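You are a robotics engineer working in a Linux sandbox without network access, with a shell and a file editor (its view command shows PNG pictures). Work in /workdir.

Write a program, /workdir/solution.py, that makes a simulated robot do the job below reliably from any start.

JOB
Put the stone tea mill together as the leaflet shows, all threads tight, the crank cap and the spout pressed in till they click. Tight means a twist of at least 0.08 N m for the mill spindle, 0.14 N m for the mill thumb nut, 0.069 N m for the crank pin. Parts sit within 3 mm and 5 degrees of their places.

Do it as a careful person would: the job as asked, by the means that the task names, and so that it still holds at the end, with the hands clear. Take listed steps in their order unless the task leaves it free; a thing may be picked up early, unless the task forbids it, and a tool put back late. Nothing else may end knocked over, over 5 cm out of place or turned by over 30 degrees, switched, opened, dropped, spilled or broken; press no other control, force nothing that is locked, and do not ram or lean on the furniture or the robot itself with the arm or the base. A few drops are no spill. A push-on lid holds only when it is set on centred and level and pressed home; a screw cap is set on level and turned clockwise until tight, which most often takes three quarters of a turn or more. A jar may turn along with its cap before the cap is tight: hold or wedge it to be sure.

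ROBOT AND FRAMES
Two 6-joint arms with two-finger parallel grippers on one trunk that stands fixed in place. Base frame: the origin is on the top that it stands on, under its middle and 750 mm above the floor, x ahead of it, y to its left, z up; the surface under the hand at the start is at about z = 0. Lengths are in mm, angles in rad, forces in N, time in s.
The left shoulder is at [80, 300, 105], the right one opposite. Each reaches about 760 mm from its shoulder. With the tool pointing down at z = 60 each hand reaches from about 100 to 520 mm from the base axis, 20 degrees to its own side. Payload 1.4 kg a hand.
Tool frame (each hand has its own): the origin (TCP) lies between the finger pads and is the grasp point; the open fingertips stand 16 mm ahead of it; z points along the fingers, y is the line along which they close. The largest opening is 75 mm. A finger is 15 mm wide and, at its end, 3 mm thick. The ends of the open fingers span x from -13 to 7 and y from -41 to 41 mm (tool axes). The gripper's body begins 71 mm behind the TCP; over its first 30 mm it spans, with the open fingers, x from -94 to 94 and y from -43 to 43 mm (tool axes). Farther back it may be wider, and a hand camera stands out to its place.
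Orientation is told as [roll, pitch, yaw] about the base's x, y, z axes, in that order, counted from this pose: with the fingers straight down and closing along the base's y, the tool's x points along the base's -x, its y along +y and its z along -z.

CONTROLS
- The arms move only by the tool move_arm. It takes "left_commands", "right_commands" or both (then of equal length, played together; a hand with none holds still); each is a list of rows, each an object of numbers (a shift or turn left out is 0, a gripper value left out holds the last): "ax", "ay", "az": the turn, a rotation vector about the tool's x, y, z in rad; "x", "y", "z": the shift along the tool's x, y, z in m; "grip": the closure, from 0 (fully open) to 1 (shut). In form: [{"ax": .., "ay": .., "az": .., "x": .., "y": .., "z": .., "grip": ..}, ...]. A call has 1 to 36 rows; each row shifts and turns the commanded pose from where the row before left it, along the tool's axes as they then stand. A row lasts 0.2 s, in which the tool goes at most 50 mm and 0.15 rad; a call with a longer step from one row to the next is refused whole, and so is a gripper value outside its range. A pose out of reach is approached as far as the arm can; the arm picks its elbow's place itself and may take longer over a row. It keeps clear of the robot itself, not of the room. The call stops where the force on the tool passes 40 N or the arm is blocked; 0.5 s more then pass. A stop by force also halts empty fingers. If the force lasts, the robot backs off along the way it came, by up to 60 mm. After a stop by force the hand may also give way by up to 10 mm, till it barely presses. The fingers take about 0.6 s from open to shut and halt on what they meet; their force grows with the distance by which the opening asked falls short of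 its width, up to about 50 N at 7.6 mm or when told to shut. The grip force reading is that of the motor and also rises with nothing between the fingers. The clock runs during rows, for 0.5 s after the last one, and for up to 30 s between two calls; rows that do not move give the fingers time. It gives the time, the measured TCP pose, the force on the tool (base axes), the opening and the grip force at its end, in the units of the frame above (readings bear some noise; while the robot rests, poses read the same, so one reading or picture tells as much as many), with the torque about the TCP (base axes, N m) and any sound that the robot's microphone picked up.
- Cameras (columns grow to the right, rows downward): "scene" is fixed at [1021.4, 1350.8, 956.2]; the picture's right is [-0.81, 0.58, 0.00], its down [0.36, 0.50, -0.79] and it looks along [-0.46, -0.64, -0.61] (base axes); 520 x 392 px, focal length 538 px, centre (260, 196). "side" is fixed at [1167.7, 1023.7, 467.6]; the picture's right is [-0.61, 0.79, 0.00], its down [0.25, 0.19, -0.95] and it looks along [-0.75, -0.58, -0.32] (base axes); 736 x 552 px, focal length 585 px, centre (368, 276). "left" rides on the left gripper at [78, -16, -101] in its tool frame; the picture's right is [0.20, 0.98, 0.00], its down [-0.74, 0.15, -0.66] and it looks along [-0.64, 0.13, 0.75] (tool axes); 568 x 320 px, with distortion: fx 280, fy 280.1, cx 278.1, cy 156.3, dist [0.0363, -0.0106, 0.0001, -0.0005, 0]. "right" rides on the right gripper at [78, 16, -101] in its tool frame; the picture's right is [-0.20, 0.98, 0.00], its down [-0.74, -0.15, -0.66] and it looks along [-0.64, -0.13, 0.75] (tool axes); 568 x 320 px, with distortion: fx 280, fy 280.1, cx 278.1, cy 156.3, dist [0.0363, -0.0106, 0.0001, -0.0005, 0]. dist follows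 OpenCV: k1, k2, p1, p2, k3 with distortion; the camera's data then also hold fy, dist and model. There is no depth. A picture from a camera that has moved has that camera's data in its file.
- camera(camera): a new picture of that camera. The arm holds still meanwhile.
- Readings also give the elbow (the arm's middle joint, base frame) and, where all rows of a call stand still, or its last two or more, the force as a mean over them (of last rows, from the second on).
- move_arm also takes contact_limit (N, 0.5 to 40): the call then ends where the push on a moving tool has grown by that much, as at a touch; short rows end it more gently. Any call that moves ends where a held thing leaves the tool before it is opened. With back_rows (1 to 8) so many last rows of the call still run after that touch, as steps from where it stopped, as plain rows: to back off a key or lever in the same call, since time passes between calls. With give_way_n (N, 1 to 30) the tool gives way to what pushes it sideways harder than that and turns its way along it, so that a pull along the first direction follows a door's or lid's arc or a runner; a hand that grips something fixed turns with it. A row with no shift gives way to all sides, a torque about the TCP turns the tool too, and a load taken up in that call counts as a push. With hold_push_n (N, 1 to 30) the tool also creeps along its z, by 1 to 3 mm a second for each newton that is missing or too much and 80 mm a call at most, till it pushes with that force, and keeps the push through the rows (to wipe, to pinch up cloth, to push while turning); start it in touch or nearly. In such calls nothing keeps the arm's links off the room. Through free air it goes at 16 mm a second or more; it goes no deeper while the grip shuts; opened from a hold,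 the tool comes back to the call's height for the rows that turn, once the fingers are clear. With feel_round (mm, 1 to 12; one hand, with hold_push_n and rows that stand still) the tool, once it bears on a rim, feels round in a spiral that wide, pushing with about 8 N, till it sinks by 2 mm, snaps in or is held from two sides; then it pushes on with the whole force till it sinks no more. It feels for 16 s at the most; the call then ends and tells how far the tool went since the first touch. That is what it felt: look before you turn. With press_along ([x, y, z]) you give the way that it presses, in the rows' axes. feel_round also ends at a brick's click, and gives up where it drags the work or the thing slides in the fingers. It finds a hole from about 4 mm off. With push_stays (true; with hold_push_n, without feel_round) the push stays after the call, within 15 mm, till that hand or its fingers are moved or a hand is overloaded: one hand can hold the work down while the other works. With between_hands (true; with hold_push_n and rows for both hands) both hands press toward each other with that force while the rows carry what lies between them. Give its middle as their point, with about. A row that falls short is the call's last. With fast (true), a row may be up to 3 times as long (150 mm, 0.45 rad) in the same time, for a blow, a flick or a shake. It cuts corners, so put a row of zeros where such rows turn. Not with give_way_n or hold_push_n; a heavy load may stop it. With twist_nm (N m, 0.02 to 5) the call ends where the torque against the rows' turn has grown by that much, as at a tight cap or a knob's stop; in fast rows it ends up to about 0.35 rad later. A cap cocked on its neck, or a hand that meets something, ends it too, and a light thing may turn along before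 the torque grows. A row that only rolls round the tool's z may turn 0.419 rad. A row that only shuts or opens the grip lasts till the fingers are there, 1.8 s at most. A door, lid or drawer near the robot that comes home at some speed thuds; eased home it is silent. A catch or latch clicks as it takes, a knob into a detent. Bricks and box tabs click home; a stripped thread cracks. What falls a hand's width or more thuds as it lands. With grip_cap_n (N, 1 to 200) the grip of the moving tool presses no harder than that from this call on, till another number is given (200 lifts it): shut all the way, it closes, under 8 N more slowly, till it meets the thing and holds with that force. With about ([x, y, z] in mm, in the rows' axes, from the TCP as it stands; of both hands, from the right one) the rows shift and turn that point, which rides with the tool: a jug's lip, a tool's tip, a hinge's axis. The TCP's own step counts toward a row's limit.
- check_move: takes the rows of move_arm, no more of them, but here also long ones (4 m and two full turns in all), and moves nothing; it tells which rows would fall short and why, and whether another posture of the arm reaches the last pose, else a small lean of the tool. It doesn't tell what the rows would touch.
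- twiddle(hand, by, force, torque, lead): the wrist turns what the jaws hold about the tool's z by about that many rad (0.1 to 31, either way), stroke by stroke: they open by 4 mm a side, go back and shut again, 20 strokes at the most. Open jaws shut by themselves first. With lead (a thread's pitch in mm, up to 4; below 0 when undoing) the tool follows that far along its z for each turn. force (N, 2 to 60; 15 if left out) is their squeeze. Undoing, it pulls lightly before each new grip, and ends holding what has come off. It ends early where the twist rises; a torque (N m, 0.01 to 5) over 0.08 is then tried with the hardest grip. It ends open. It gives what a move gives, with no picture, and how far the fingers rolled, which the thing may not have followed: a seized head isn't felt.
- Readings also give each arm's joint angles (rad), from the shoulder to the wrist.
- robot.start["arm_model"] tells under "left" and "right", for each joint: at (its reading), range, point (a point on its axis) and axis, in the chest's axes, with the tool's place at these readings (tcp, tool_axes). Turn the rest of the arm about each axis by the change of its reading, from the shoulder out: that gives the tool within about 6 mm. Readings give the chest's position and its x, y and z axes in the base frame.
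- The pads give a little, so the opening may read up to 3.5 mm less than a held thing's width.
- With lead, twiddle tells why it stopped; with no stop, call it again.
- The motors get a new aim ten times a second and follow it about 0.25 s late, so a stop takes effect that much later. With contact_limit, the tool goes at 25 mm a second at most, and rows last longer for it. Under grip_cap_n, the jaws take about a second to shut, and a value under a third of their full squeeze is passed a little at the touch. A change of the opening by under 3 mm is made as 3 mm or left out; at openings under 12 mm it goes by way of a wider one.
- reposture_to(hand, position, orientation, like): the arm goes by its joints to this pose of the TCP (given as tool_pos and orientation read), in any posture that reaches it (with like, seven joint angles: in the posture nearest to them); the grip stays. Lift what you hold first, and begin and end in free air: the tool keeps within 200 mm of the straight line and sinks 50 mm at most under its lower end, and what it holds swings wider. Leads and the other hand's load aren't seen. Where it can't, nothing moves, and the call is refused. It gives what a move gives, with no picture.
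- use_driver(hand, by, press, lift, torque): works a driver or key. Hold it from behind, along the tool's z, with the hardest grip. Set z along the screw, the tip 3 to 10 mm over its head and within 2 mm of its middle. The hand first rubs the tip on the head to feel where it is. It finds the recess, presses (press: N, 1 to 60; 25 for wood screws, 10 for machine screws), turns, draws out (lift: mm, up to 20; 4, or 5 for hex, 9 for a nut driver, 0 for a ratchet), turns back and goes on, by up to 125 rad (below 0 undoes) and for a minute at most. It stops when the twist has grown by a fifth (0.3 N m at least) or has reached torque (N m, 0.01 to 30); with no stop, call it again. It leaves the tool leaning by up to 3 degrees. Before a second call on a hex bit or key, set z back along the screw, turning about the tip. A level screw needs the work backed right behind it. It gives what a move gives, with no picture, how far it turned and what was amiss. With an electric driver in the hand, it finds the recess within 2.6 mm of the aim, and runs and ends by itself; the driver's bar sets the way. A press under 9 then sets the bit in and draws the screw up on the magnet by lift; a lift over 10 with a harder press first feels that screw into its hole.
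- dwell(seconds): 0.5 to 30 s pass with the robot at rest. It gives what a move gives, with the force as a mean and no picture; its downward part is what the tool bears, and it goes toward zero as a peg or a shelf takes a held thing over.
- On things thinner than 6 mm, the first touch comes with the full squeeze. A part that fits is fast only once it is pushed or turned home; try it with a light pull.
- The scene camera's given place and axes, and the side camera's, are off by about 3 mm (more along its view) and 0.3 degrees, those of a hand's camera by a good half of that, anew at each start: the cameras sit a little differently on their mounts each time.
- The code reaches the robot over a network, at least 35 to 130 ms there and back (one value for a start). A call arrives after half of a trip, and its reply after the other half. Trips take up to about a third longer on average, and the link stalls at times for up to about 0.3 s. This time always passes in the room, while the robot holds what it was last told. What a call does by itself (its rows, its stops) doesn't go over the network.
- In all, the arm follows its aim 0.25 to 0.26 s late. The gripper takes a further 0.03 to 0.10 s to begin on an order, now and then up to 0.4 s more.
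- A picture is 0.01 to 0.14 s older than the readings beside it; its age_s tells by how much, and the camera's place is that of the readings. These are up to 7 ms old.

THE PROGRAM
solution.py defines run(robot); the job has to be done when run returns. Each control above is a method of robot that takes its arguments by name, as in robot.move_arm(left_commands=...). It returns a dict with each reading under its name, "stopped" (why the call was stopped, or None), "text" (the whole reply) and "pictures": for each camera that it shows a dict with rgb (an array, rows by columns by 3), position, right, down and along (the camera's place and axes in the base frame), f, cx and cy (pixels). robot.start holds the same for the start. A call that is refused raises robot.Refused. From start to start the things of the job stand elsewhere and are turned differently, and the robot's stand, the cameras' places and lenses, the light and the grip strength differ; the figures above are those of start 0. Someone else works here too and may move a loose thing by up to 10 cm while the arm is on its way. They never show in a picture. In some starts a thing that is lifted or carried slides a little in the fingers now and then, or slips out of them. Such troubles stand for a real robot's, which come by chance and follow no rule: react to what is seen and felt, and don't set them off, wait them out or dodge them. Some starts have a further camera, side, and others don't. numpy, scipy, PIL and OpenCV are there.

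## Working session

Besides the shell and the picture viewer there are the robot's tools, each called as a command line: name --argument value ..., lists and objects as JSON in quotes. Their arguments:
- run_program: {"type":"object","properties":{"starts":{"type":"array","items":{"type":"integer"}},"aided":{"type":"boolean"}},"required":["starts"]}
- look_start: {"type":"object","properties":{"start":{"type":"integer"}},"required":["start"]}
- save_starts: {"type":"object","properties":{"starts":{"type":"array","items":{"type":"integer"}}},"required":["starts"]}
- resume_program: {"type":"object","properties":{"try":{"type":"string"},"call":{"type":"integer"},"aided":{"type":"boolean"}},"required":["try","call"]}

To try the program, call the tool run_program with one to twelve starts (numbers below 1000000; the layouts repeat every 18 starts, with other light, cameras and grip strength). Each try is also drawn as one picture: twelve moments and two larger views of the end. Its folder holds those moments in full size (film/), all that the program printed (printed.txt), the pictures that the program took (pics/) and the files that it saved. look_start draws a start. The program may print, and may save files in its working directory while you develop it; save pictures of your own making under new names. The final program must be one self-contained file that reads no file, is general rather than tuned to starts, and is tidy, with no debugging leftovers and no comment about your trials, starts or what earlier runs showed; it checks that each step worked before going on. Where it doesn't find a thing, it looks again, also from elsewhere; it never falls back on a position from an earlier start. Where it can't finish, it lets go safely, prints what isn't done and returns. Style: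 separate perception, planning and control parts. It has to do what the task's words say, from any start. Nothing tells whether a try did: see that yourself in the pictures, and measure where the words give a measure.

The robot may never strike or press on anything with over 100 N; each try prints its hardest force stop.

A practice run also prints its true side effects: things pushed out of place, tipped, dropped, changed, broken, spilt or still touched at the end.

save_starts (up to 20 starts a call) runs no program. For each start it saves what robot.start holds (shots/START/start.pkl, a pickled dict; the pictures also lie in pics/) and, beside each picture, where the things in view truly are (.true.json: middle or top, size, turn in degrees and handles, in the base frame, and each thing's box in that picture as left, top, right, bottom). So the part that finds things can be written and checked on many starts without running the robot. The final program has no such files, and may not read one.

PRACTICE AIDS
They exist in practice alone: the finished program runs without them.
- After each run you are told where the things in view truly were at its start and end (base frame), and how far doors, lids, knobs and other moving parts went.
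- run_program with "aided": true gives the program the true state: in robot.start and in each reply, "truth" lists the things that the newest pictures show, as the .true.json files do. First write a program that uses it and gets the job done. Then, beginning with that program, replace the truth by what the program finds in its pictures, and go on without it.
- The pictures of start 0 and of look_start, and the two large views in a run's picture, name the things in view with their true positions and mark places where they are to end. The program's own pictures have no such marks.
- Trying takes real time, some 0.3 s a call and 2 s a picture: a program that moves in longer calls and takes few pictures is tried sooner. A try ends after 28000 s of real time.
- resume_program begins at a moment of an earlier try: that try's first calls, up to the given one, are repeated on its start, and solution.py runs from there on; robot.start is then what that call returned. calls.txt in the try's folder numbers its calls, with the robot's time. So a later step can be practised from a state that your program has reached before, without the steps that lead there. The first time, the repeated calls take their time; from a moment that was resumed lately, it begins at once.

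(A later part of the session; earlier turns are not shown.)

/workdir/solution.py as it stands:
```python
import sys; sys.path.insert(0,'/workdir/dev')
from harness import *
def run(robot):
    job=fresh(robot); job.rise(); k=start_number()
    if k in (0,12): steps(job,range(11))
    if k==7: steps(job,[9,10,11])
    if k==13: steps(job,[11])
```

```bash
cd /workdir; wc -l src/*.py dev/*.py; cat build.sh
```

```text
    23 src/00_head.py
   203 src/10_geometry.py
   111 src/20_models.py
    59 src/25_kinematics.py
   459 src/30_perception.py
   354 src/40_planning.py
   136 src/50_control.py
   268 src/60_job.py
    54 dev/dv.py
     8 dev/ed.py
    67 dev/ex.py
   133 dev/geo.py
   166 dev/geo2.py
    82 dev/harness.py
    39 dev/kin.py
  1627 dev/lib.py
    10 dev/millmodel.py
    69 dev/multi.py
    30 dev/partmodel.py
    34 dev/refine.py
    16 dev/sheet.py
    81 dev/xp.py
  4029 total
#!/bin/bash
# joins src/ into lib.py (for experiments) ; with "final" also into solution.py
cd /workdir
python3 - "$@" <<'P'
import glob,sys
text='\n\n\n'.join(open(f).read().strip('\n') for f in sorted(glob.glob('src/*.py')))+'\n'
open('dev/lib.py','w').write(text)
if 'final' in sys.argv: open('solution.py','w').write(text)
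P
```

```bash
cd /workdir; cat src/00_head.py src/10_geometry.py src/20_models.py src/25_kinematics.py
```

```text
"""Assemble the stone tea mill in the leaflet's order.

Perception fits edge models of the parts to the pictures and keeps one Kalman estimate of all poses and
of the arms' own errors. Planning picks an arm, a lean and a clear path for each step. Control moves,
feels and checks. Lengths are in mm, angles in rad, forces in N.
"""
import itertools
import re
from dataclasses import dataclass
from functools import cached_property, partial

import cv2
import numpy as np
from scipy.spatial import ConvexHull
from scipy.spatial.transform import Rotation

UP = np.array([0.0, 0.0, 1.0])
DOWN = np.diag([-1.0, 1.0, -1.0])
DEG = np.pi / 180


class Trouble(Exception):
    """A step did not go as it should."""
# ======================================================================================================
# Geometry
# ======================================================================================================

def turn(vector):
    return Rotation.from_rotvec(np.asarray(vector, float)).as_matrix()


def turn_vector(matrix):
    return Rotation.from_matrix(matrix).as_rotvec()


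def pose(axes=None, place=(0, 0, 0)):
    result = np.eye(4)
    result[:3, 3] = place
    if axes is not None:
        result[:3, :3] = axes
    return result


def shift(x=0.0, y=0.0, z=0.0):
    return pose(None, (x, y, z))


def upright(x=0.0, y=0.0, z=0.0, yaw=0.0):
    return pose(turn(UP * yaw), (x, y, z))


def nudge(twist):
    return pose(turn(twist[3:]), twist[:3])


def inverse(frame):
    return pose(frame[:3, :3].T, -frame[:3, :3].T @ frame[:3, 3])


def carry(frame, points):
    return np.asarray(points, float) @ frame[:3, :3].T + frame[:3, 3]


def adjoint(frame):
    """The matrix that takes a twist (shift, turn) in this frame to one about the base's origin."""
    axes = frame[:3, :3]
    return np.block([[axes, np.cross(frame[:3, 3], axes.T).T], [np.zeros((3, 3)), axes]])


def blend(start, end, share):
    axes = turn(share * turn_vector(end[:3, :3] @ start[:3, :3].T)) @ start[:3, :3]
    return pose(axes, start[:3, 3] + share * (end[:3, 3] - start[:3, 3]))


def separation(start, end):
    """The distance and the angle between two poses."""
    return (np.linalg.norm(end[:3, 3] - start[:3, 3]),
            np.linalg.norm(turn_vector(start[:3, :3].T @ end[:3, :3])))


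def straight(start, end, step=30.0, angle=0.12):
    """Poses along the straight way from start (left out) to end."""
    length, swing = separation(start, end)
    count = int(max(1, np.ceil(length / step), np.ceil(swing / angle)))
    return [blend(start, end, k / count) for k in range(1, count + 1)]


def yaw_of(frame):
    return np.arctan2(frame[1, 0] - frame[0, 1], frame[0, 0] + frame[1, 1])


def tilt_of(frame):
    return np.arccos(np.clip(frame[2, 2], -1, 1))


def wrap(angle):
    return (angle + np.pi) % (2 * np.pi) - np.pi


def unit(vectors):
    return vectors / (np.linalg.norm(vectors, axis=-1, keepdims=True) + 1e-12)


def line_points(start, end, step):
    """Points spread along a line, with its direction at each."""
    count = max(1, int(np.linalg.norm(end - start) / step + 0.37))
    shares = (np.arange(count) + 0.5) / count
    return start + shares[:, None] * (end - start), np.tile(unit(end - start), (count, 1))


def ball_round(points):
    """The middle and the radius of a ball that holds the points."""
    middle = (points.min(0) + points.max(0)) / 2
    return middle, np.linalg.norm(points - middle, axis=1).max()


class Lathe:
    """A turned solid, given by its (radius, height) profile from the foot up the outside.

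    rings and sides pick the profile's corners and stretches that show as edges, tints overrides the colour
    of single stretches, and gap leaves out the rings' sector around +x.
    """

    def __init__(self, colour, profile, rings=None, sides=None, at=(0, 0), gap=0.0, tints=None, shiny=False):
        self.profile = np.array(profile, float)
        self.at = np.array([*at, 0.0])
        self.gap, self.shiny = gap, shiny
        steps = np.diff(self.profile, axis=0)
        self.rising = np.flatnonzero(steps[:, 1] > 0)
        self.rings = np.flatnonzero(self.profile[:, 0] > 0) if rings is None else rings
        self.sides = self.rising if sides is None else sides
        shade = np.where(steps[:, 1] < 0, 0.3, 0.55)
        light = shade + (1 - shade) * np.maximum(-unit(steps)[:, 0], 0)
        self.colours = light[:, None] * np.array(colour, float)
        for index, tint in (tints or {}).items():
            self.colours[index] = tint
        angles = np.arange(8) * np.pi / 4
        self.corners = np.vstack([np.c_[r * np.cos(angles), r * np.sin(angles), np.full(8, z)]
                                  for r, z in self.profile if r > 0]) + self.at
        self.middle, self.size = ball_round(self.corners)

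    def curves(self, eye, step):
        """The edges as seen from eye, each as points and tangents."""
        for radius, height in self.profile[self.rings]:
            count = max(12, int(2 * np.pi * radius / step))
            angles = (np.arange(count) + 0.5) * 2 * np.pi / count - np.pi
            angles = angles[np.abs(angles) >= self.gap]
            cos, sin = np.cos(angles), np.sin(angles)
            yield np.c_[radius * cos, radius * sin, height + 0 * cos] + self.at, np.c_[-sin, cos, 0 * cos]
        x, y, z = eye - self.at
        for index in self.sides:
            (r0, z0), (r1, z1) = self.profile[index:index + 2]
            cosine = (r0 - (r1 - r0) / (z1 - z0) * (z0 - z)) / max(np.hypot(x, y), 1e-6)
            if abs(cosine) < 0.98:
                for angle in np.arctan2(y, x) + np.arccos(cosine) * np.array([1, -1]):
                    out = np.array([np.cos(angle), np.sin(angle), 0])
                    yield line_points(self.at + r0 * out + z0 * UP, self.at + r1 * out + z1 * UP, step)

    def hit(self, eye, rays):
        """How far along each ray the surface is met, and its colour there."""
        x, y, z = eye - self.at
        rise = np.where(np.abs(rays[:, 2]) < 1e-9, 1e-9, rays[:, 2])
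        flat, mixed, square = rays[:, 0] ** 2 + rays[:, 1] ** 2, x * rays[:, 0] + y * rays[:, 1], x * x + y * y
        reach = np.full((len(self.profile) - 1, len(rays)), np.inf)
        for index, ((r0, z0), (r1, z1)) in enumerate(zip(self.profile, self.profile[1:])):
            if z0 == z1:
                t = (z0 - z) / rise
                r2 = square + t * (2 * mixed + t * flat)
                reach[index] = np.where((t > 0) & ((r2 - r0 * r0) * (r2 - r1 * r1) <= 0), t, np.inf)
                continue
            slope = (r1 - r0) / (z1 - z0)
            radius = r0 + slope * (z - z0)
            a, b = flat - (slope * rise) ** 2, mixed - radius * slope * rise
            a = np.where(np.abs(a) < 1e-9, 1e-9, a)
            disc = b * b - a * (square - radius ** 2)
            root = np.sqrt(np.maximum(disc, 0))
            for t in ((-b - root) / a, (-b + root) / a):
                height = z + t * rise
                met = (disc > 0) & (t > 0) & ((height - z0) * (height - z1) <= 0)
                reach[index] = np.where(met, np.minimum(reach[index], t), reach[index])
        return reach.min(0), self.colours[reach.argmin(0)]

    def distance(self, points):
        """How far each point lies outside the solid's envelope."""
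        radial = np.hypot(points[..., 0] - self.at[0], points[..., 1] - self.at[1])
        result = np.full(radial.shape, np.inf)
        for index in self.rising:
            (r0, z0), (r1, z1) = self.profile[index:index + 2]
            out, over = radial - max(r0, r1), np.maximum(z0 - points[..., 2], points[..., 2] - z1)
            result = np.minimum(result, np.where((out > 0) & (over > 0), np.hypot(out, over),
                                                 np.maximum(out, over)))
        return result


class Hull:
    """A convex solid, given by its corners; lines picks the pairs of them that show as edges."""

    shiny = False

    def __init__(self, colour, corners, lines=()):
        self.corners, self.lines = np.array(corners, float), lines
        self.middle, self.size = ball_round(self.corners)
        self.planes = np.unique(np.round(ConvexHull(self.corners).equations, 6), axis=0)
        self.colours = (0.55 + 0.45 * np.maximum(self.planes[:, 2], 0))[:, None] * np.array(colour, float)

    def curves(self, eye, step):
        return (line_points(self.corners[a], self.corners[b], step) for a, b in self.lines)

    def hit(self, eye, rays):
        facing = rays @ self.planes[:, :3].T
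        facing = np.where(np.abs(facing) < 1e-9, 1e-9, facing)
        t = -(self.planes[:, :3] @ eye + self.planes[:, 3]) / facing
        entries = np.where(facing < 0, t, -np.inf)
        entry, leave = entries.max(1), np.where(facing > 0, t, np.inf).min(1)
        return np.where((entry < leave) & (entry > 0), entry, np.inf), self.colours[entries.argmax(1)]

    def distance(self, points):
        return (points @ self.planes[:, :3].T + self.planes[:, 3]).max(-1)


TOP_LINES = ((4, 5), (5, 6), (6, 7), (7, 4))


def box(colour, xs, ys, zs, lines=TOP_LINES):
    outline = ((xs[0], ys[0]), (xs[1], ys[0]), (xs[1], ys[1]), (xs[0], ys[1]))
    return Hull(colour, [(x, y, z) for z in zs for x, y in outline], lines)
# ======================================================================================================
# What the things look like. Each stands on its origin; the mill's origin is under its axis, +x to the bowl.
# ======================================================================================================

STONE, WOOD, BRASS, STEEL = (165, 172, 178), (225, 180, 120), (215, 170, 55), (200, 203, 210)
COPPER, CLAY, ROSEWOOD, CHINA = (205, 105, 50), (175, 105, 90), (150, 80, 70), (205, 208, 200)
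BAMBOO, BLACK, PAPER, TABLE = (200, 185, 105), (30, 30, 33), (225, 225, 220), (75, 68, 58)


def spout_wall(side):
    outline = ((-32.5, 0), (32.5, 0), (32.5, 4), (13.7, 18), (-32.5, 18))
    return Hull(BAMBOO, [(x, side * y, z) for y in (8, 11) for x, z in outline],
                ((2, 3), (3, 4), (4, 0), (5, 6), (6, 7), (7, 8), (8, 9), (9, 5), (4, 9)))


SHAPES = {
    "mill base": [
        box(WOOD, (-85, 165), (-82, 82), (0, 17.4)),
        Lathe(STONE, [(52, 17.4), (52, 56), (77.5, 62.5), (77.5, 79.6), (70.1, 79.6), (67.4, 68.2), (47.8, 68.2)],
              rings=[0, 2, 3, 4, 5, 6], sides=[0, 2], gap=0.3, tints={5: (130, 135, 140)}),
        Lathe(STONE, [(47.8, 68.2), (47.8, 100), (0, 100)], rings=[1]),
        Lathe(STEEL, [(1.85, 100), (1.85, 110.2), (0, 110.2)], rings=[1], tints={1: (225, 228, 235)}, shiny=True),
        Lathe((175, 135, 85), [(21.3, 17.45), (0, 17.45)], at=(124, 0)),
        box(STONE, (77.5, 87.7), (-13.6, 13.6), (55, 63.3), TOP_LINES[:3])],
    "peg board": [box(WOOD, (-62.3, 62.3), (-97.2, 97.2), (0, 10))],
    "mill spindle": [
        Lathe(STEEL, [(6.85, 0), (6.85, 45), (3, 45), (3, 59.3), (0, 59.3)], rings=[0, 1, 3],
              tints={0: (140, 115, 85), 2: (125, 128, 135)}, shiny=True)],
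    "brass sleeve": [
        Lathe(BRASS, [(10.75, 0), (10.75, 39.8), (7.6, 39.8), (7.6, 0)], rings=[0, 1, 2],
              tints={0: (170, 105, 25), 2: (60, 30, 8)}, shiny=True)],
    "runner stone": [
        Lathe(STONE, [(48, 0), (48, 29.1), (46.3, 31.1), (21.3, 31.1)], rings=[0, 1]),
        Lathe(BRASS, [(21.3, 31.1), (21.3, 46), (16.65, 46), (16.65, 31.1), (11.3, 31.1), (11.3, 46), (8.2, 46),
                      (8.2, 0)], rings=[0, 1, 2, 5, 6], sides=[0],
              tints={0: (130, 110, 45), 2: (40, 30, 8), 3: (40, 30, 8), 4: (60, 48, 15), 6: (40, 30, 8)})],
    "crank": [
        box(WOOD, (-93, -47), (-11.7, 11.7), (8.7, 24),
            ((4, 5), (6, 7), (7, 4), (0, 1), (2, 3), (3, 0), (0, 4), (3, 7))),
        Lathe(STEEL, [(1.9, 24), (1.9, 35), (0, 35)], rings=[1], at=(-80.6, 0), tints={1: (235, 238, 245)},
              shiny=True)],
    "mill thumb nut": [
        Lathe(BRASS, [(7, 0), (7, 4.5), (13, 4.5), (13, 16.6), (11.7, 17), (0, 17)], rings=[2, 3], sides=[2],
              tints={0: (90, 55, 10), 2: (160, 100, 20), 3: (215, 175, 60), 4: (225, 190, 70)})],
    "crank pin": [
        Lathe(STEEL, [(9, 0), (9, 12.3), (5.9, 12.3), (5.9, 56.1), (3, 56.1), (3, 65.1), (0, 65.1)],
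              tints={0: (140, 115, 85), 2: (140, 115, 85), 4: (130, 115, 100)}, shiny=True)],
    "crank grip": [
        Lathe(ROSEWOOD, [(11.8, 0), (11.8, 44), (6.4, 44), (6.4, 0)], rings=[0, 1, 2], tints={2: (35, 18, 15)})],
    "crank cap": [Lathe(BLACK, [(9.8, 0), (9.8, 10.5), (8.75, 13.6), (6, 16), (0, 16)])],
    "copper hopper": [
        Lathe(COPPER, [(25.4, 0), (25.4, 14.3), (30, 30.8), (30, 50), (26.6, 50), (22.6, 0)], rings=[0, 3, 4],
              tints={4: (55, 18, 6)})],
    "hopper lid": [
        Lathe(CLAY, [(26, 0), (26, 7), (30, 7), (30, 12.5), (8, 14.4), (8, 21), (9.8, 21), (9.8, 31), (8.3, 33.2),
                     (0, 33.2)], rings=[2, 3, 4, 7, 8], sides=[2, 4, 6])],
    "powder bowl": [
        Lathe(CHINA, [(19.3, 0), (19.3, 8), (23.5, 9), (27.3, 15.5), (29, 23), (29, 34), (25.6, 34), (25, 18), (17, 9),
                      (0, 9)], rings=[0, 2, 3, 4, 5, 6], sides=[0, 2, 3, 4],
              tints={6: (130, 132, 125), 7: (140, 142, 135), 8: (150, 152, 145)})],
    "powder sieve": [
        Lathe(STEEL, [(24, 0), (24, 6), (29, 6), (29, 18), (26.1, 18), (26.1, 9), (21, 9), (21, 3), (0, 3)],
              rings=[2, 3, 4], sides=[2], tints={0: (60, 60, 62), 2: (70, 68, 68), 4: (130, 133, 140)}, shiny=True)],
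    "bamboo spout": [spout_wall(1), spout_wall(-1),
                     box((165, 150, 85), (-32.5, 32.5), (-8, 8), (0, 4.3), ((5, 6), (7, 4)))],
    "paper cup": [Lathe(PAPER, [(30, 0), (44, 146), (41, 146), (28, 6), (0, 6)], rings=[0, 1, 2],
                        tints={2: (150, 150, 140)})],
}
SHAPES["other paper cup"] = SHAPES["paper cup"]

TURNED = ("mill base", "peg board", "runner stone", "bamboo spout")
PEGS = {"brass sleeve": (34, 68, 10), "crank grip": (34, 0, 10), "crank cap": (34, -68, 10),
        "mill spindle": (-34, 68, 10), "crank pin": (-34, 0, 10), "mill thumb nut": (-34, -68, 10)}

# A finger's sections from the tip back, in the tool's frame: z, the span in x, the thickness.
FINGER = np.array([(15.2, -4.3, 6.3, 2.4), (12, -7.7, 7.2, 2.6), (-2, -19.4, 7.1, 5.2), (-12, -26.1, 7.1, 6.9),
                   (-30, -38.7, 7.7, 13.8), (-52, -88, 7.2, 23.5), (-62, -88, 7.2, 23.5)])
FULL_GAP = 75.0


def finger_shape(gap):
    """The open fingers as their own camera sees them."""
    def section(side, z, back, front, thickness):
        return [(x, side * (gap / 2 + y), z) for x, y in ((back, 0), (front, 0), (front, thickness), (back, 1))]

    return [Hull(BLACK, section(side, *FINGER[k]) + section(side, *FINGER[k + 1]),
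                 [(2, 6)] + [(0, 4)] * (k < 4) + [(0, 1), (1, 2)] * (k == 0))
            for side in (1, -1) for k in range(5)]


def hand_shape(gap, margin=1.5):
    """What the hand hides from its own camera."""
    def section(side, z, back, front, thickness):
        return [(x, side * (gap / 2 + y), z + margin) for x in (back - margin, front + margin)
                for y in (-margin, thickness + margin)]

    return [box(BLACK, (-90, 22), (-70, 70), (-90, -61), ())] + [
        Hull(BLACK, section(side, *near) + section(side, *far))
        for side in (1, -1) for near, far in zip(FINGER[[0, 1, 3, 4, 5]], FINGER[[1, 3, 4, 5, 6]])]


def hand_spheres(gap, lens):
    """The room that a hand takes up, as rows of x, y, z and radius in the tool's frame."""
    spheres = [(*lens, 22), (*(lens + (0, 0, -12)), 22), (45, 0, -118, 14), (15, 0, -120, 16)]
    spheres += [(x, y, -80, 24) for x in (-72, -44, -14) for y in (-40, 0, 40)]
    spheres += [(-44, 0, z, 40) for z in (-115, -145)]
    for z in (15.2, 9, 2, -6, -14, -22, -30, -41, -52):
        back, front, thickness = (np.interp(-z, -FINGER[:, 0], column) for column in FINGER.T[1:])
        spheres += [(x, side * (gap / 2 + y), z, -3 * (z > 5)) for side in (1, -1) for y in (0, thickness)
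                    for x in np.linspace(back, front, 2 + int((front - back) / 18))]
    return np.array(spheres, float)
class Kinematics:
    """One arm's joints: a turn about the vertical, three pitch joints, the wrist's yaw and the roll."""

    def __init__(self, start, side):
        model = start["arm_model"][side]
        used = [i for i, axis in enumerate(model["axis"]) if np.linalg.norm(axis) > 0.5]
        chest = np.array(start["chest position"], float)
        self.rest = np.array(model["at"], float)[used]
        self.low, self.high = np.array(model["range"], float)[used].T
        self.points = np.array(model["point"], float)[used] + chest
        self.axes = unit(np.array(model["axis"], float)[used])
        self.tool = pose(Rotation.from_matrix(np.array(model["tool_axes"]).T).as_matrix(), model["tcp"] + chest)
        self.base = self.points[0, :2]
        self.level = np.r_[0, self.rest[1:4], np.pi / 2, 0]
        self.level[3] -= turn_vector(self.forward(self.level)[0][:3, :3] @ DOWN)[1]
        tool, points, axes = self.forward(self.level)
        self.signs = np.sign(axes[range(6), (2, 1, 1, 1, 0, 2)])
        wrist = np.array([points[5, 0], points[5, 1], points[4, 2]])
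        self.wrist = carry(inverse(tool), wrist)
        plane = [complex(p[0] - self.base[0], p[2]) for p in (*points[1:4], wrist)]
        self.shoulder, self.links = plane[0], np.diff(plane)

    def forward(self, angles):
        """The tool's pose, and a point on each joint's axis with its direction."""
        frame, points, axes = np.eye(4), [], []
        for point, axis, swing in zip(self.points, self.axes, turn(self.axes * (angles - self.rest)[:, None])):
            points.append(carry(frame, point))
            axes.append(frame[:3, :3] @ axis)
            frame = frame @ pose(swing, point - swing @ point)
        return frame @ self.tool, np.array(points), np.array(axes)

    def solve(self, tools):
        """The joint angles for one pose or many, and how far the elbow is from its limits (below 0: beyond)."""
        x, y, z = np.moveaxis(tools[..., :3, :3] @ self.wrist + tools[..., :3, 3] - (*self.base, 0), -1, 0)
        heading = np.arctan2(y, x)
        m, cos, sin = tools[..., :3, :3] @ DOWN, np.cos(heading)[..., None], np.sin(heading)[..., None]
        ahead, aside = cos * m[..., 0, :] + sin * m[..., 1, :], cos * m[..., 1, :] - sin * m[..., 0, :]
        pitch, yaw = np.arctan2(ahead[..., 2], m[..., 2, 2]), -np.arcsin(np.clip(aside[..., 2], -1, 1))
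        roll = np.arctan2(aside[..., 0], aside[..., 1])
        upper, fore, neck = self.links
        span = np.hypot(x, y) + 1j * z - neck * np.exp(-1j * pitch) - self.shoulder
        cosine = (abs(span) ** 2 - abs(upper) ** 2 - abs(fore) ** 2) / (2 * abs(upper) * abs(fore))
        elbow = np.angle(fore / upper) + np.arccos(np.clip(cosine, -1, 1))
        shoulder = -np.angle(span / (upper + fore * np.exp(-1j * elbow)))
        swings = np.stack([heading, shoulder, elbow, pitch - shoulder - elbow, yaw, roll], -1)
        return self.level + self.signs * swings, 3 * (1 - abs(cosine))

    def margin(self, angles):
        return np.minimum(angles - self.low, self.high - angles).min(-1)

    def spheres(self, angles):
        """The room that the links take up at each row of angles, as x, y, z and radius."""
        swings = (angles - self.level) * self.signs
        bends = np.exp(-1j * np.cumsum(swings[:, 1:4], axis=1))
        joints = self.shoulder + np.c_[np.zeros(len(angles)), np.cumsum(self.links * bends, axis=1)]
        shares = np.linspace(0.25, 1, 4)
        plane = np.hstack([joints[:, [k]] + shares * (joints[:, [k + 1]] - joints[:, [k]]) for k in range(3)])
        return np.stack([self.base[0] + plane.real * np.cos(swings[:, :1]),
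                         self.base[1] + plane.real * np.sin(swings[:, :1]), plane.imag, 0 * plane.imag + 50], -1)
```

```bash
cd /workdir; cat src/30_perception.py
```

```text
# ======================================================================================================
# Perception
# ======================================================================================================

class Filter:
    """One Gaussian over all that is uncertain: the arms' errors, the cameras' mounts, the things' poses."""

    def __init__(self):
        self.mean, self.cov = np.zeros(0), np.zeros((0, 0))

    def add(self, sigmas):
        block = slice(len(self.mean), len(self.mean) + len(sigmas))
        self.mean, self.cov = np.pad(self.mean, (0, len(sigmas))), np.pad(self.cov, (0, len(sigmas)))
        self.renew(block, sigmas)
        return block

    def renew(self, block, sigmas, rows=None):
        """Start a block anew, as the given combination of the present errors plus noise."""
        rows = np.zeros((len(sigmas), len(self.mean))) if rows is None else rows
        shared = rows @ self.cov
        self.mean[block] = 0
        self.cov[block, :], self.cov[:, block] = shared, shared.T
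        self.cov[block, block] = shared @ rows.T + np.diag(np.square(sigmas))

    def loosen(self, block, sigmas, keep=1.0):
        """Let a block fade by the factor keep and take on noise."""
        keep = np.broadcast_to(keep, len(sigmas))
        self.mean[block] *= keep
        self.cov[block, :] *= keep[:, None]
        self.cov[:, block] *= keep
        self.cov[block, block] += np.diag(np.square(sigmas))


def spread(across, along, tilt, yaw):
    """The sigmas of a pose's six errors."""
    return np.array([across, across, along, tilt, tilt, yaw], float)


class Frame:
    """Something with an uncertain pose, which rides on its parent (None: the table)."""

    def __init__(self, estimate):
        self.estimate, self.block = estimate, estimate.add(np.zeros(6))
        self.parent, self.nominal = None, None

    @property
    def local(self):
        return self.nominal @ nudge(self.estimate.mean[self.block])

    @property
    def pose(self):
        return self.local if self.parent is None else self.parent.pose @ self.local

    def slopes(self):
        """How the pose moves with each entry of the filter, as twists about the base's origin."""
        rows = np.zeros((6, len(self.estimate.mean))) if self.parent is None else self.parent.slopes()
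        rows[:, self.block] += adjoint(self.pose)
        return rows

    def put(self, parent, local, sigmas):
        self.parent, self.nominal = parent, local
        self.estimate.renew(self.block, sigmas)

    def hand_to(self, parent, sigmas):
        """Ride on another parent from now on, keeping what is known."""
        here, rows = self.pose, self.slopes() - (0 if parent is None else parent.slopes())
        self.parent, self.nominal = parent, here if parent is None else inverse(parent.pose) @ here
        self.estimate.renew(self.block, sigmas, adjoint(inverse(here)) @ rows)

    def loosen(self, sigmas, about=None, twist=None):
        """Allow for a chance move, and make a guessed one, along the own axes or those of a frame given in
        the parent's."""
        about = np.eye(4) if about is None else inverse(self.local) @ about
        root = adjoint(about) * sigmas
        self.estimate.cov[self.block, self.block] += root @ root.T
        if twist is not None:
            self.nominal = self.local @ about @ nudge(twist) @ inverse(about)
            self.estimate.mean[self.block] = 0

    def rides_on(self, other):
        return self.parent is other or isinstance(self.parent, Frame) and self.parent.rides_on(other)


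class Thing(Frame):
    def __init__(self, estimate, name, shape):
        super().__init__(estimate)
        self.name, self.shape = name, shape
        self.corners = np.vstack([solid.corners for solid in shape])
        self.middle, self.size = ball_round(self.corners)

    @property
    def known(self):
        return self.nominal is not None and (not isinstance(self.parent, Thing) or self.parent.known)


class Tool:
    """Where a hand truly is: its reading, put right by the joints' offsets, sag and play, and the stand."""

    PLAY = np.array([0.002, 0.0015, 0.0015, 0.0015, 0.002, 0.003])
    parent = None

    def __init__(self, estimate, kinematics, reading):
        self.estimate, self.kinematics = estimate, kinematics
        self.stand = estimate.add(spread(5, 5, 0.008, 0.008))
        self.joints = estimate.add([0.03] * 6 + [0.02] * 3 + [0.006] * 3)
        self.play = estimate.add(self.PLAY)
        self.reading, self.angles = reading, kinematics.solve(reading)[0]
        self.load = 0.0

    def read(self, reading):
        angles = self.kinematics.solve(reading)[0]
        keep = 0.95 * np.exp(-np.abs(angles - self.angles) / 0.04)
        self.estimate.loosen(self.play, self.PLAY * np.sqrt(1 - keep ** 2), keep)
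        self.reading, self.angles = reading, angles

    def _layout(self, angles):
        """The joints' twists, and how each joint's error follows from the filter's entries."""
        tool, points, axes = self.kinematics.forward(angles)
        levers = np.cross(tool[:3, 3] - points, -UP)
        sag = np.diag((levers * axes).sum(1) / 400)[:, 1:4]
        return tool, np.c_[np.cross(points, axes), axes].T, np.c_[np.eye(6), sag, sag * self.load]

    def _error(self, angles):
        tool, _, mix = self._layout(angles)
        mean = self.estimate.mean
        bent = self.kinematics.forward(angles + mix @ mean[self.joints] + mean[self.play])[0]
        base = shift(*self.kinematics.base)
        return base @ nudge(mean[self.stand]) @ inverse(base) @ bent @ inverse(tool)

    @property
    def pose(self):
        return self._error(self.angles) @ self.reading

    def slopes(self):
        _, twists, mix = self._layout(self.angles)
        rows = np.zeros((6, len(self.estimate.mean)))
        rows[:, self.stand] = adjoint(shift(*self.kinematics.base))
        rows[:, self.joints], rows[:, self.play] = twists @ mix, twists
        return rows

    def angles_for(self, true_poses):
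        """The true joint angles for many poses, and by how much their readings stay within the ranges."""
        mean, base = self.estimate.mean, shift(*self.kinematics.base)
        angles, stretch = self.kinematics.solve(base @ nudge(-mean[self.stand]) @ inverse(base) @ true_poses)
        readings = angles - mean[self.joints][:6] - np.r_[0, 0.7 * mean[self.joints][6:9], 0, 0]
        return angles, np.minimum(stretch, self.kinematics.margin(readings))

    def reading_for(self, true_pose, rounds=3):
        """What the readings will be when the hand is truly at this pose."""
        reading = true_pose
        for _ in range(rounds):
            reading = inverse(self._error(self.kinematics.solve(reading)[0])) @ true_pose
        return reading


def picture_pose(picture):
    axes = np.array([picture["right"], picture["down"], picture["along"]], float).T
    return pose(Rotation.from_matrix(axes).as_matrix(), picture["position"])


class View:
    """A picture with its lens, the camera's frame and the hand in front of it, if any."""

    def __init__(self, picture, camera, hand=None):
        self.rgb = picture["rgb"]
        self.image = cv2.GaussianBlur(self.rgb.astype(np.float32), (0, 0), 0.7)
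        self.size = np.array(self.rgb.shape[1::-1])
        self.focal = np.array([picture["f"], picture.get("fy", picture["f"])], float)
        self.centre = np.array([picture["cx"], picture["cy"]]) - 0.5
        self.lens = np.array(picture.get("dist", np.zeros(5)), float)
        self.camera, self.hand = camera, hand
        self._gradients = {}

    @cached_property
    def clear(self):
        """Which pixels the hand leaves free."""
        pixels = np.mgrid[2:self.size[1]:4, 2:self.size[0]:4][::-1]
        hidden = np.zeros(pixels.shape[1:], np.uint8)
        if self.hand:
            mount = self.camera.local
            rays = self.rays(pixels.reshape(2, -1).T) @ mount[:3, :3].T
            hidden[:] = np.isfinite(cast([(self.hand, np.eye(4))], mount[:3, 3], rays)[0]).reshape(hidden.shape)
        return cv2.resize(cv2.dilate(hidden, np.ones((3, 3))), tuple(self.size), interpolation=cv2.INTER_NEAREST) == 0

    def shows(self, pixels, margin=3):
        x, y = np.moveaxis(pixels.clip(0, self.size - 1).astype(int), -1, 0)
        return self.inside(pixels, margin) & self.clear[y, x]

    def sharpness(self, camera, points):
        """How many pixels a level millimetre spans at each point, with the camera at this pose; 0 where unseen."""
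        rays = points - camera[:3, 3]
        seen, length = rays @ camera[:3, :3], np.linalg.norm(rays, axis=1)
        steepness = np.maximum(-rays[:, 2] / length - 0.3, 0) / 0.7
        return self.focal[0] / length * np.sqrt(steepness) * (seen[:, 2] > 50) * self.shows(self.project(seen), 22)

    def gradients(self, level):
        """The colour gradients along x and y of the picture halved so many times."""
        if level not in self._gradients:
            image = self.image
            for _ in range(level):
                image = cv2.pyrDown(image)
            self._gradients[level] = [cv2.Sobel(image, cv2.CV_32F, *order, scale=1 / 8) for order in ((1, 0), (0, 1))]
        return self._gradients[level]

    def project(self, points):
        """The pixels of points given in the camera's frame."""
        x, y = np.moveaxis(points[..., :2] / np.maximum(points[..., 2:], 1.0), -1, 0)
        k1, k2, p1, p2, k3 = self.lens
        r2 = np.minimum(x * x + y * y, 2.5)
        gain = 1 + r2 * (k1 + r2 * (k2 + r2 * k3))
        bent = x * gain + 2 * p1 * x * y + p2 * (r2 + 2 * x * x), y * gain + p1 * (r2 + 2 * y * y) + 2 * p2 * x * y
        return np.stack(bent, -1) * self.focal + self.centre

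    def rays(self, pixels):
        """The directions of pixels in the camera's frame."""
        matrix = np.array([[self.focal[0], 0, self.centre[0]], [0, self.focal[1], self.centre[1]], [0, 0, 1]])
        flat = cv2.undistortPoints(np.array(pixels, float).reshape(-1, 1, 2), matrix, self.lens)[:, 0]
        return np.c_[flat, np.ones(len(flat))]

    def inside(self, pixels, margin=3):
        return ((pixels > margin) & (pixels < self.size - 1 - margin)).all(-1)

    def read(self, pixels):
        """The colours at a 2-D array of pixels."""
        pixels = pixels.astype(np.float32)
        return cv2.remap(self.image, pixels[..., 0], pixels[..., 1], cv2.INTER_LINEAR,
                         borderMode=cv2.BORDER_REPLICATE)


def cast(bodies, eye, rays):
    """For each ray: how far it gets among the (shape, pose) bodies, the colour it meets and the body's number."""
    reach, owner = np.full(len(rays), np.inf), np.full(len(rays), -1)
    colour, squares = np.tile(np.array(TABLE, float), (len(rays), 1)), (rays ** 2).sum(1)
    for number, (shape, frame) in enumerate(bodies):
        local_eye, local_rays = carry(inverse(frame), eye), rays @ frame[:3, :3]
        for solid in shape:
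            apart = solid.middle - local_eye
            near = np.flatnonzero(apart @ apart - (local_rays @ apart) ** 2 / squares < solid.size ** 2)
            if len(near):
                t, met = solid.hit(local_eye, local_rays[near])
                nearer = t < reach[near]
                near = near[nearer]
                reach[near], colour[near], owner[near] = t[nearer], met[nearer], number
    return reach, colour, owner


class Edges:
    """The points at which a shape should show edges in a view, and the step in colour expected at each."""

    def __init__(self, view, camera, shape, frame, bodies, mask=None, spacing=5.0):
        """bodies holds all that stands in the view, the shape too; mask is a body that only hides."""
        eye, to_camera = camera[:3, 3], inverse(camera)
        step = spacing * max(np.linalg.norm(frame[:3, 3] - eye), 100) / view.focal[0]
        step = min(step, max(step / 2, max(solid.size for solid in shape) / 10))
        local_eye = carry(inverse(frame), eye)
        curves = [(*curve, solid.shiny) for solid in shape for curve in solid.curves(local_eye, step)]
        counts = [len(curve[0]) for curve in curves]
        points = carry(frame, np.vstack([curve[0] for curve in curves]))
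        seen = carry(to_camera, points)
        pixels = view.project(seen)
        index = np.flatnonzero((seen[:, 2] > 20) & view.inside(pixels))
        points, pixels = points[index], pixels[index]
        tangents = np.vstack([curve[1] for curve in curves])[index] @ frame[:3, :3].T

        rays = points - eye
        length = np.linalg.norm(rays, axis=1, keepdims=True)
        across = unit(np.cross(rays, tangents))
        aside = across * 1.2 * length / view.focal[0]
        bodies = bodies + ([mask] if mask else [])
        reach, colour, owner = cast(bodies, eye, np.vstack([rays, rays + aside, rays - aside]))
        reach, colour, owner = reach.reshape(3, -1), np.sqrt(colour).reshape(3, -1, 3), owner.reshape(3, -1)
        change = colour[1] - colour[2]
        good = (reach[0] > 1 - 2 / length[:, 0]) & (np.linalg.norm(change, axis=1) > 1)
        if mask:
            good &= (owner != len(bodies) - 1).all(0)

        normals = unit(view.project(carry(to_camera, points + 0.5 * tangents)) - pixels) @ [[0, 1], [-1, 0]]
        scale = ((view.project(carry(to_camera, points + 0.1 * across)) - pixels) * normals).sum(1)[:, None] / 0.1
        pull = across * np.abs(scale)
        self.points, self.pixels, self.normals = points[good], pixels[good], (normals * np.sign(scale))[good]
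        self.slopes = np.c_[pull, np.cross(points, pull)][good]
        self.change = unit(change)[good]
        self.curve = np.repeat(np.arange(len(curves)), counts)[index][good]
        shiny = np.repeat([curve[2] for curve in curves], counts)[index]
        self.doubt = np.maximum(0.5 * shiny, 0.25 * (owner[1] != owner[2]))[good]

    def __len__(self):
        return len(self.pixels)

    def measure(self, view, sigma, offset=(0, 0)):
        """How far along its normal each edge truly lies, and how clearly it shows (0 to 1)."""
        half = np.ceil(min(2.5 * sigma + 1, 10))
        steps = np.arange(-half - 1, half + 1.01, 0.5)
        line = (self.pixels + offset)[:, None] + steps[:, None] * self.normals[:, None]
        along = (self.normals @ [[0, 1], [-1, 0]])[:, None]
        colours = sum(view.read(line + a * along) for a in (-1.2, 0, 1.2)) / 3
        change = colours[:, 2:] - colours[:, :-2]
        agreed, size = np.einsum("nmc,nc->nm", change, self.change), np.linalg.norm(change, axis=2)
        strength = np.maximum(np.where(agreed > 0, (agreed + size) / 2, 0), size * self.doubt[:, None])
        before, middle, after = strength[:, :-2], strength[:, 1:-1], strength[:, 2:]
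        peaks = np.where((middle > before) & (middle >= after) & (middle > 3), middle, 0)
        places = steps[2:-2] + 0.25 * (before - after) / np.minimum(before - 2 * middle + after, -1e-6) * (peaks > 0)
        best = np.arange(len(self)), (np.tanh(peaks / 25) / (1 + (places / (2 * sigma)) ** 2)).argmax(1)
        return places[best], np.tanh(peaks[best] / 15)

    def information(self, misses, weights):
        """The normal equations for the shape's twist; each curve may lie a little off as a whole."""
        weighted = self.slopes * weights[:, None]
        matrix, vector = weighted.T @ self.slopes, weighted.T @ misses
        for curve in np.unique(self.curve):
            own = self.curve == curve
            total, slope = weights[own].sum() + 1 / 0.25 ** 2, weighted[own].sum(0)
            matrix -= np.outer(slope, slope) / total
            vector -= slope * (weights[own] @ misses[own]) / total
        return matrix, vector

    def scores(self, view, radius, most=120, level=0):
        """How well the edges match the (halved) picture at each shift of up to radius of its pixels."""
        gradients = view.gradients(level)
        total = np.zeros((2 * radius + 1, 2 * radius + 1), np.float32)
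        chosen = np.linspace(0, len(self) - 1, min(most, len(self))).astype(int)
        for i in chosen:
            low = np.round(self.pixels[i] / 2 ** level).astype(int) - radius
            (x0, y0), (x1, y1) = np.maximum(low, 0), np.minimum(low + 2 * radius + 1, gradients[0].shape[1::-1])
            gx, gy = (g[y0:y1, x0:x1] @ self.change[i].astype(np.float32) for g in gradients)
            nx, ny = self.normals[i].tolist()
            across = nx * gx + ny * gy
            strength = np.maximum(across, -self.doubt[i] * across) - np.abs(ny * gx - nx * gy)
            total[y0 - low[1]:y1 - low[1], x0 - low[0]:x1 - low[0]] += np.tanh(np.maximum(strength, 0) / 8)
        return total / len(chosen)


class Scene:
    """The things on the table, and their fitting to pictures."""

    FLOOR = spread(0.1, 0.1, 0.002, 0.002)

    def __init__(self):
        self.estimate = Filter()
        self.things = {name: Thing(self.estimate, name, shape) for name, shape in SHAPES.items()}
        self["crank"].put(self["runner stone"], np.eye(4), np.zeros(6))

    def __getitem__(self, name):
        return self.things[name]

    @property
    def known(self):
        return [thing for thing in self.things.values() if thing.known]

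    @property
    def state(self):
        frames = [(thing, thing.parent, thing.nominal) for thing in self.things.values()]
        return self.estimate.mean.copy(), self.estimate.cov.copy(), frames

    @state.setter
    def state(self, state):
        self.estimate.mean, self.estimate.cov = state[0].copy(), state[1].copy()
        for thing, parent, nominal in state[2]:
            thing.parent, thing.nominal = parent, nominal

    def in_view(self, view):
        to_camera, found = inverse(view.camera.pose), []
        slopes = view.size / 2 / view.focal
        for thing in self.known:
            seen = carry(to_camera @ thing.pose, thing.middle)
            if np.all(np.abs(seen[:2]) - slopes * seen[2] < thing.size * np.hypot(1, slopes)):
                found.append(thing)
        return found

    def open_to(self, eye, points):
        """Which points no thing hides from the eye."""
        rays = points - eye
        reach = cast([(thing.shape, thing.pose) for thing in self.known], eye, rays)[0]
        return reach > 1 - 25 / np.linalg.norm(rays, axis=1)

    def edges(self, view, things, spacing=5.0):
        camera = view.camera.pose
        bodies = {thing: (thing.shape, thing.pose) for thing in self.in_view(view) + things}
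        mask = view.hand and (view.hand, view.camera.parent.pose)
        return {thing: Edges(view, camera, *bodies[thing], list(bodies.values()), mask, spacing) for thing in things}

    def observe(self, view, things, least=0.4):
        """Fit things to a picture. Return the share of matched edges of those that showed enough of them;
        the estimate takes in only the things whose share is at least as asked."""
        estimate, shares = self.estimate, {}
        prior = estimate.mean.copy()
        edges = {thing: e for thing, e in self.edges(view, things).items() if len(e) >= 12}
        starts = {thing: self._first_guess(view, thing, e) for thing, e in edges.items()}
        while edges:
            cov, found = self._fit(view, edges, starts, prior)
            shares.update(found)
            worst = min(found, key=found.get)
            if found[worst] >= least:
                estimate.cov = cov
                break
            estimate.mean = prior.copy()
            del edges[worst]
        return shares

    def choose(self, view, thing, guesses, least):
        """Fit a thing as it is, and unless that fits well also after each guess at how it moved, which has to
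        fit clearly better. Keep the best fit if its share is at least as asked, and return that share."""
        before = best = self.state
        top = 0.0
        for guess in [None, *guesses]:
            if guess:
                guess()
            share = self.observe(view, [thing], 0).get(thing, 0 if guess else 1) - 0.1 * bool(guess)
            if share > top:
                top, best = share, self.state
            self.state = before
            if top > 0.75:
                break
        if top >= least:
            self.state = best
        return top

    def _first_guess(self, view, thing, edges):
        """A thing's likely shift in the picture, and how many pixels its edges may be off from there."""
        slopes = edges.slopes @ (thing.slopes() - view.camera.slopes())
        sigma = np.sqrt(np.percentile(((slopes @ self.estimate.cov) * slopes).sum(1), 85))
        if sigma < 2:
            return np.zeros(2), max(sigma, 0.8)
        radius = int(min(3 * sigma, 70))
        scores = cv2.GaussianBlur(edges.scores(view, radius), (0, 0), 1.0 if sigma < 8 else 1.5)
        grid = np.mgrid[-radius:radius + 1, -radius:radius + 1]
        scores *= 1 - 0.02 * (grid ** 2).sum(0) / sigma ** 2
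        best = np.unravel_index(scores.argmax(), scores.shape)
        return np.array(best[::-1], float) - radius, min(1 + sigma / 5, 3.0)

    def _fit(self, view, edges, starts, prior):
        """An iterated Kalman update. It moves the mean and returns the new covariance and the shares."""
        estimate, things = self.estimate, list(edges)
        rounds = 6 if max(sigma for _, sigma in starts.values()) > 1.5 else 4
        for step in range(rounds):
            edges = self.edges(view, things) if step else edges
            size, shares = 6 * len(things), {}
            matrix, floor, vector = np.zeros((size, size)), np.zeros((size, size)), np.zeros(size)
            for number, thing in enumerate(things):
                offset, sigma = starts[thing]
                offset, sigma = offset * (step == 0), sigma * (0.45 / sigma) ** (step / (rounds - 1))
                if len(edges[thing]) < 6:
                    shares[thing] = 0.0
                    continue
                misses, clarity = edges[thing].measure(view, sigma, offset)
                weights = clarity / (sigma ** 2 + misses ** 2)
                own = slice(6 * number, 6 * number + 6)
                matrix[own, own], vector[own] = edges[thing].information(misses + edges[thing].normals @ offset,
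                                                                         weights)
                root = adjoint(thing.pose) * self.FLOOR
                floor[own, own] = root @ root.T
                shares[thing] = float(np.mean((clarity > 0) & (np.abs(misses) < 0.9)))
            camera = view.camera.slopes()
            rows = np.vstack([thing.slopes() - camera for thing in things])
            shared = estimate.cov @ rows.T
            gain = shared @ np.linalg.inv(np.eye(size) + matrix @ (rows @ shared + floor))
            estimate.mean = prior + gain @ (vector + matrix @ rows @ (estimate.mean - prior))
        cov = estimate.cov - gain @ matrix @ shared.T
        return (cov + cov.T) / 2, shares
```

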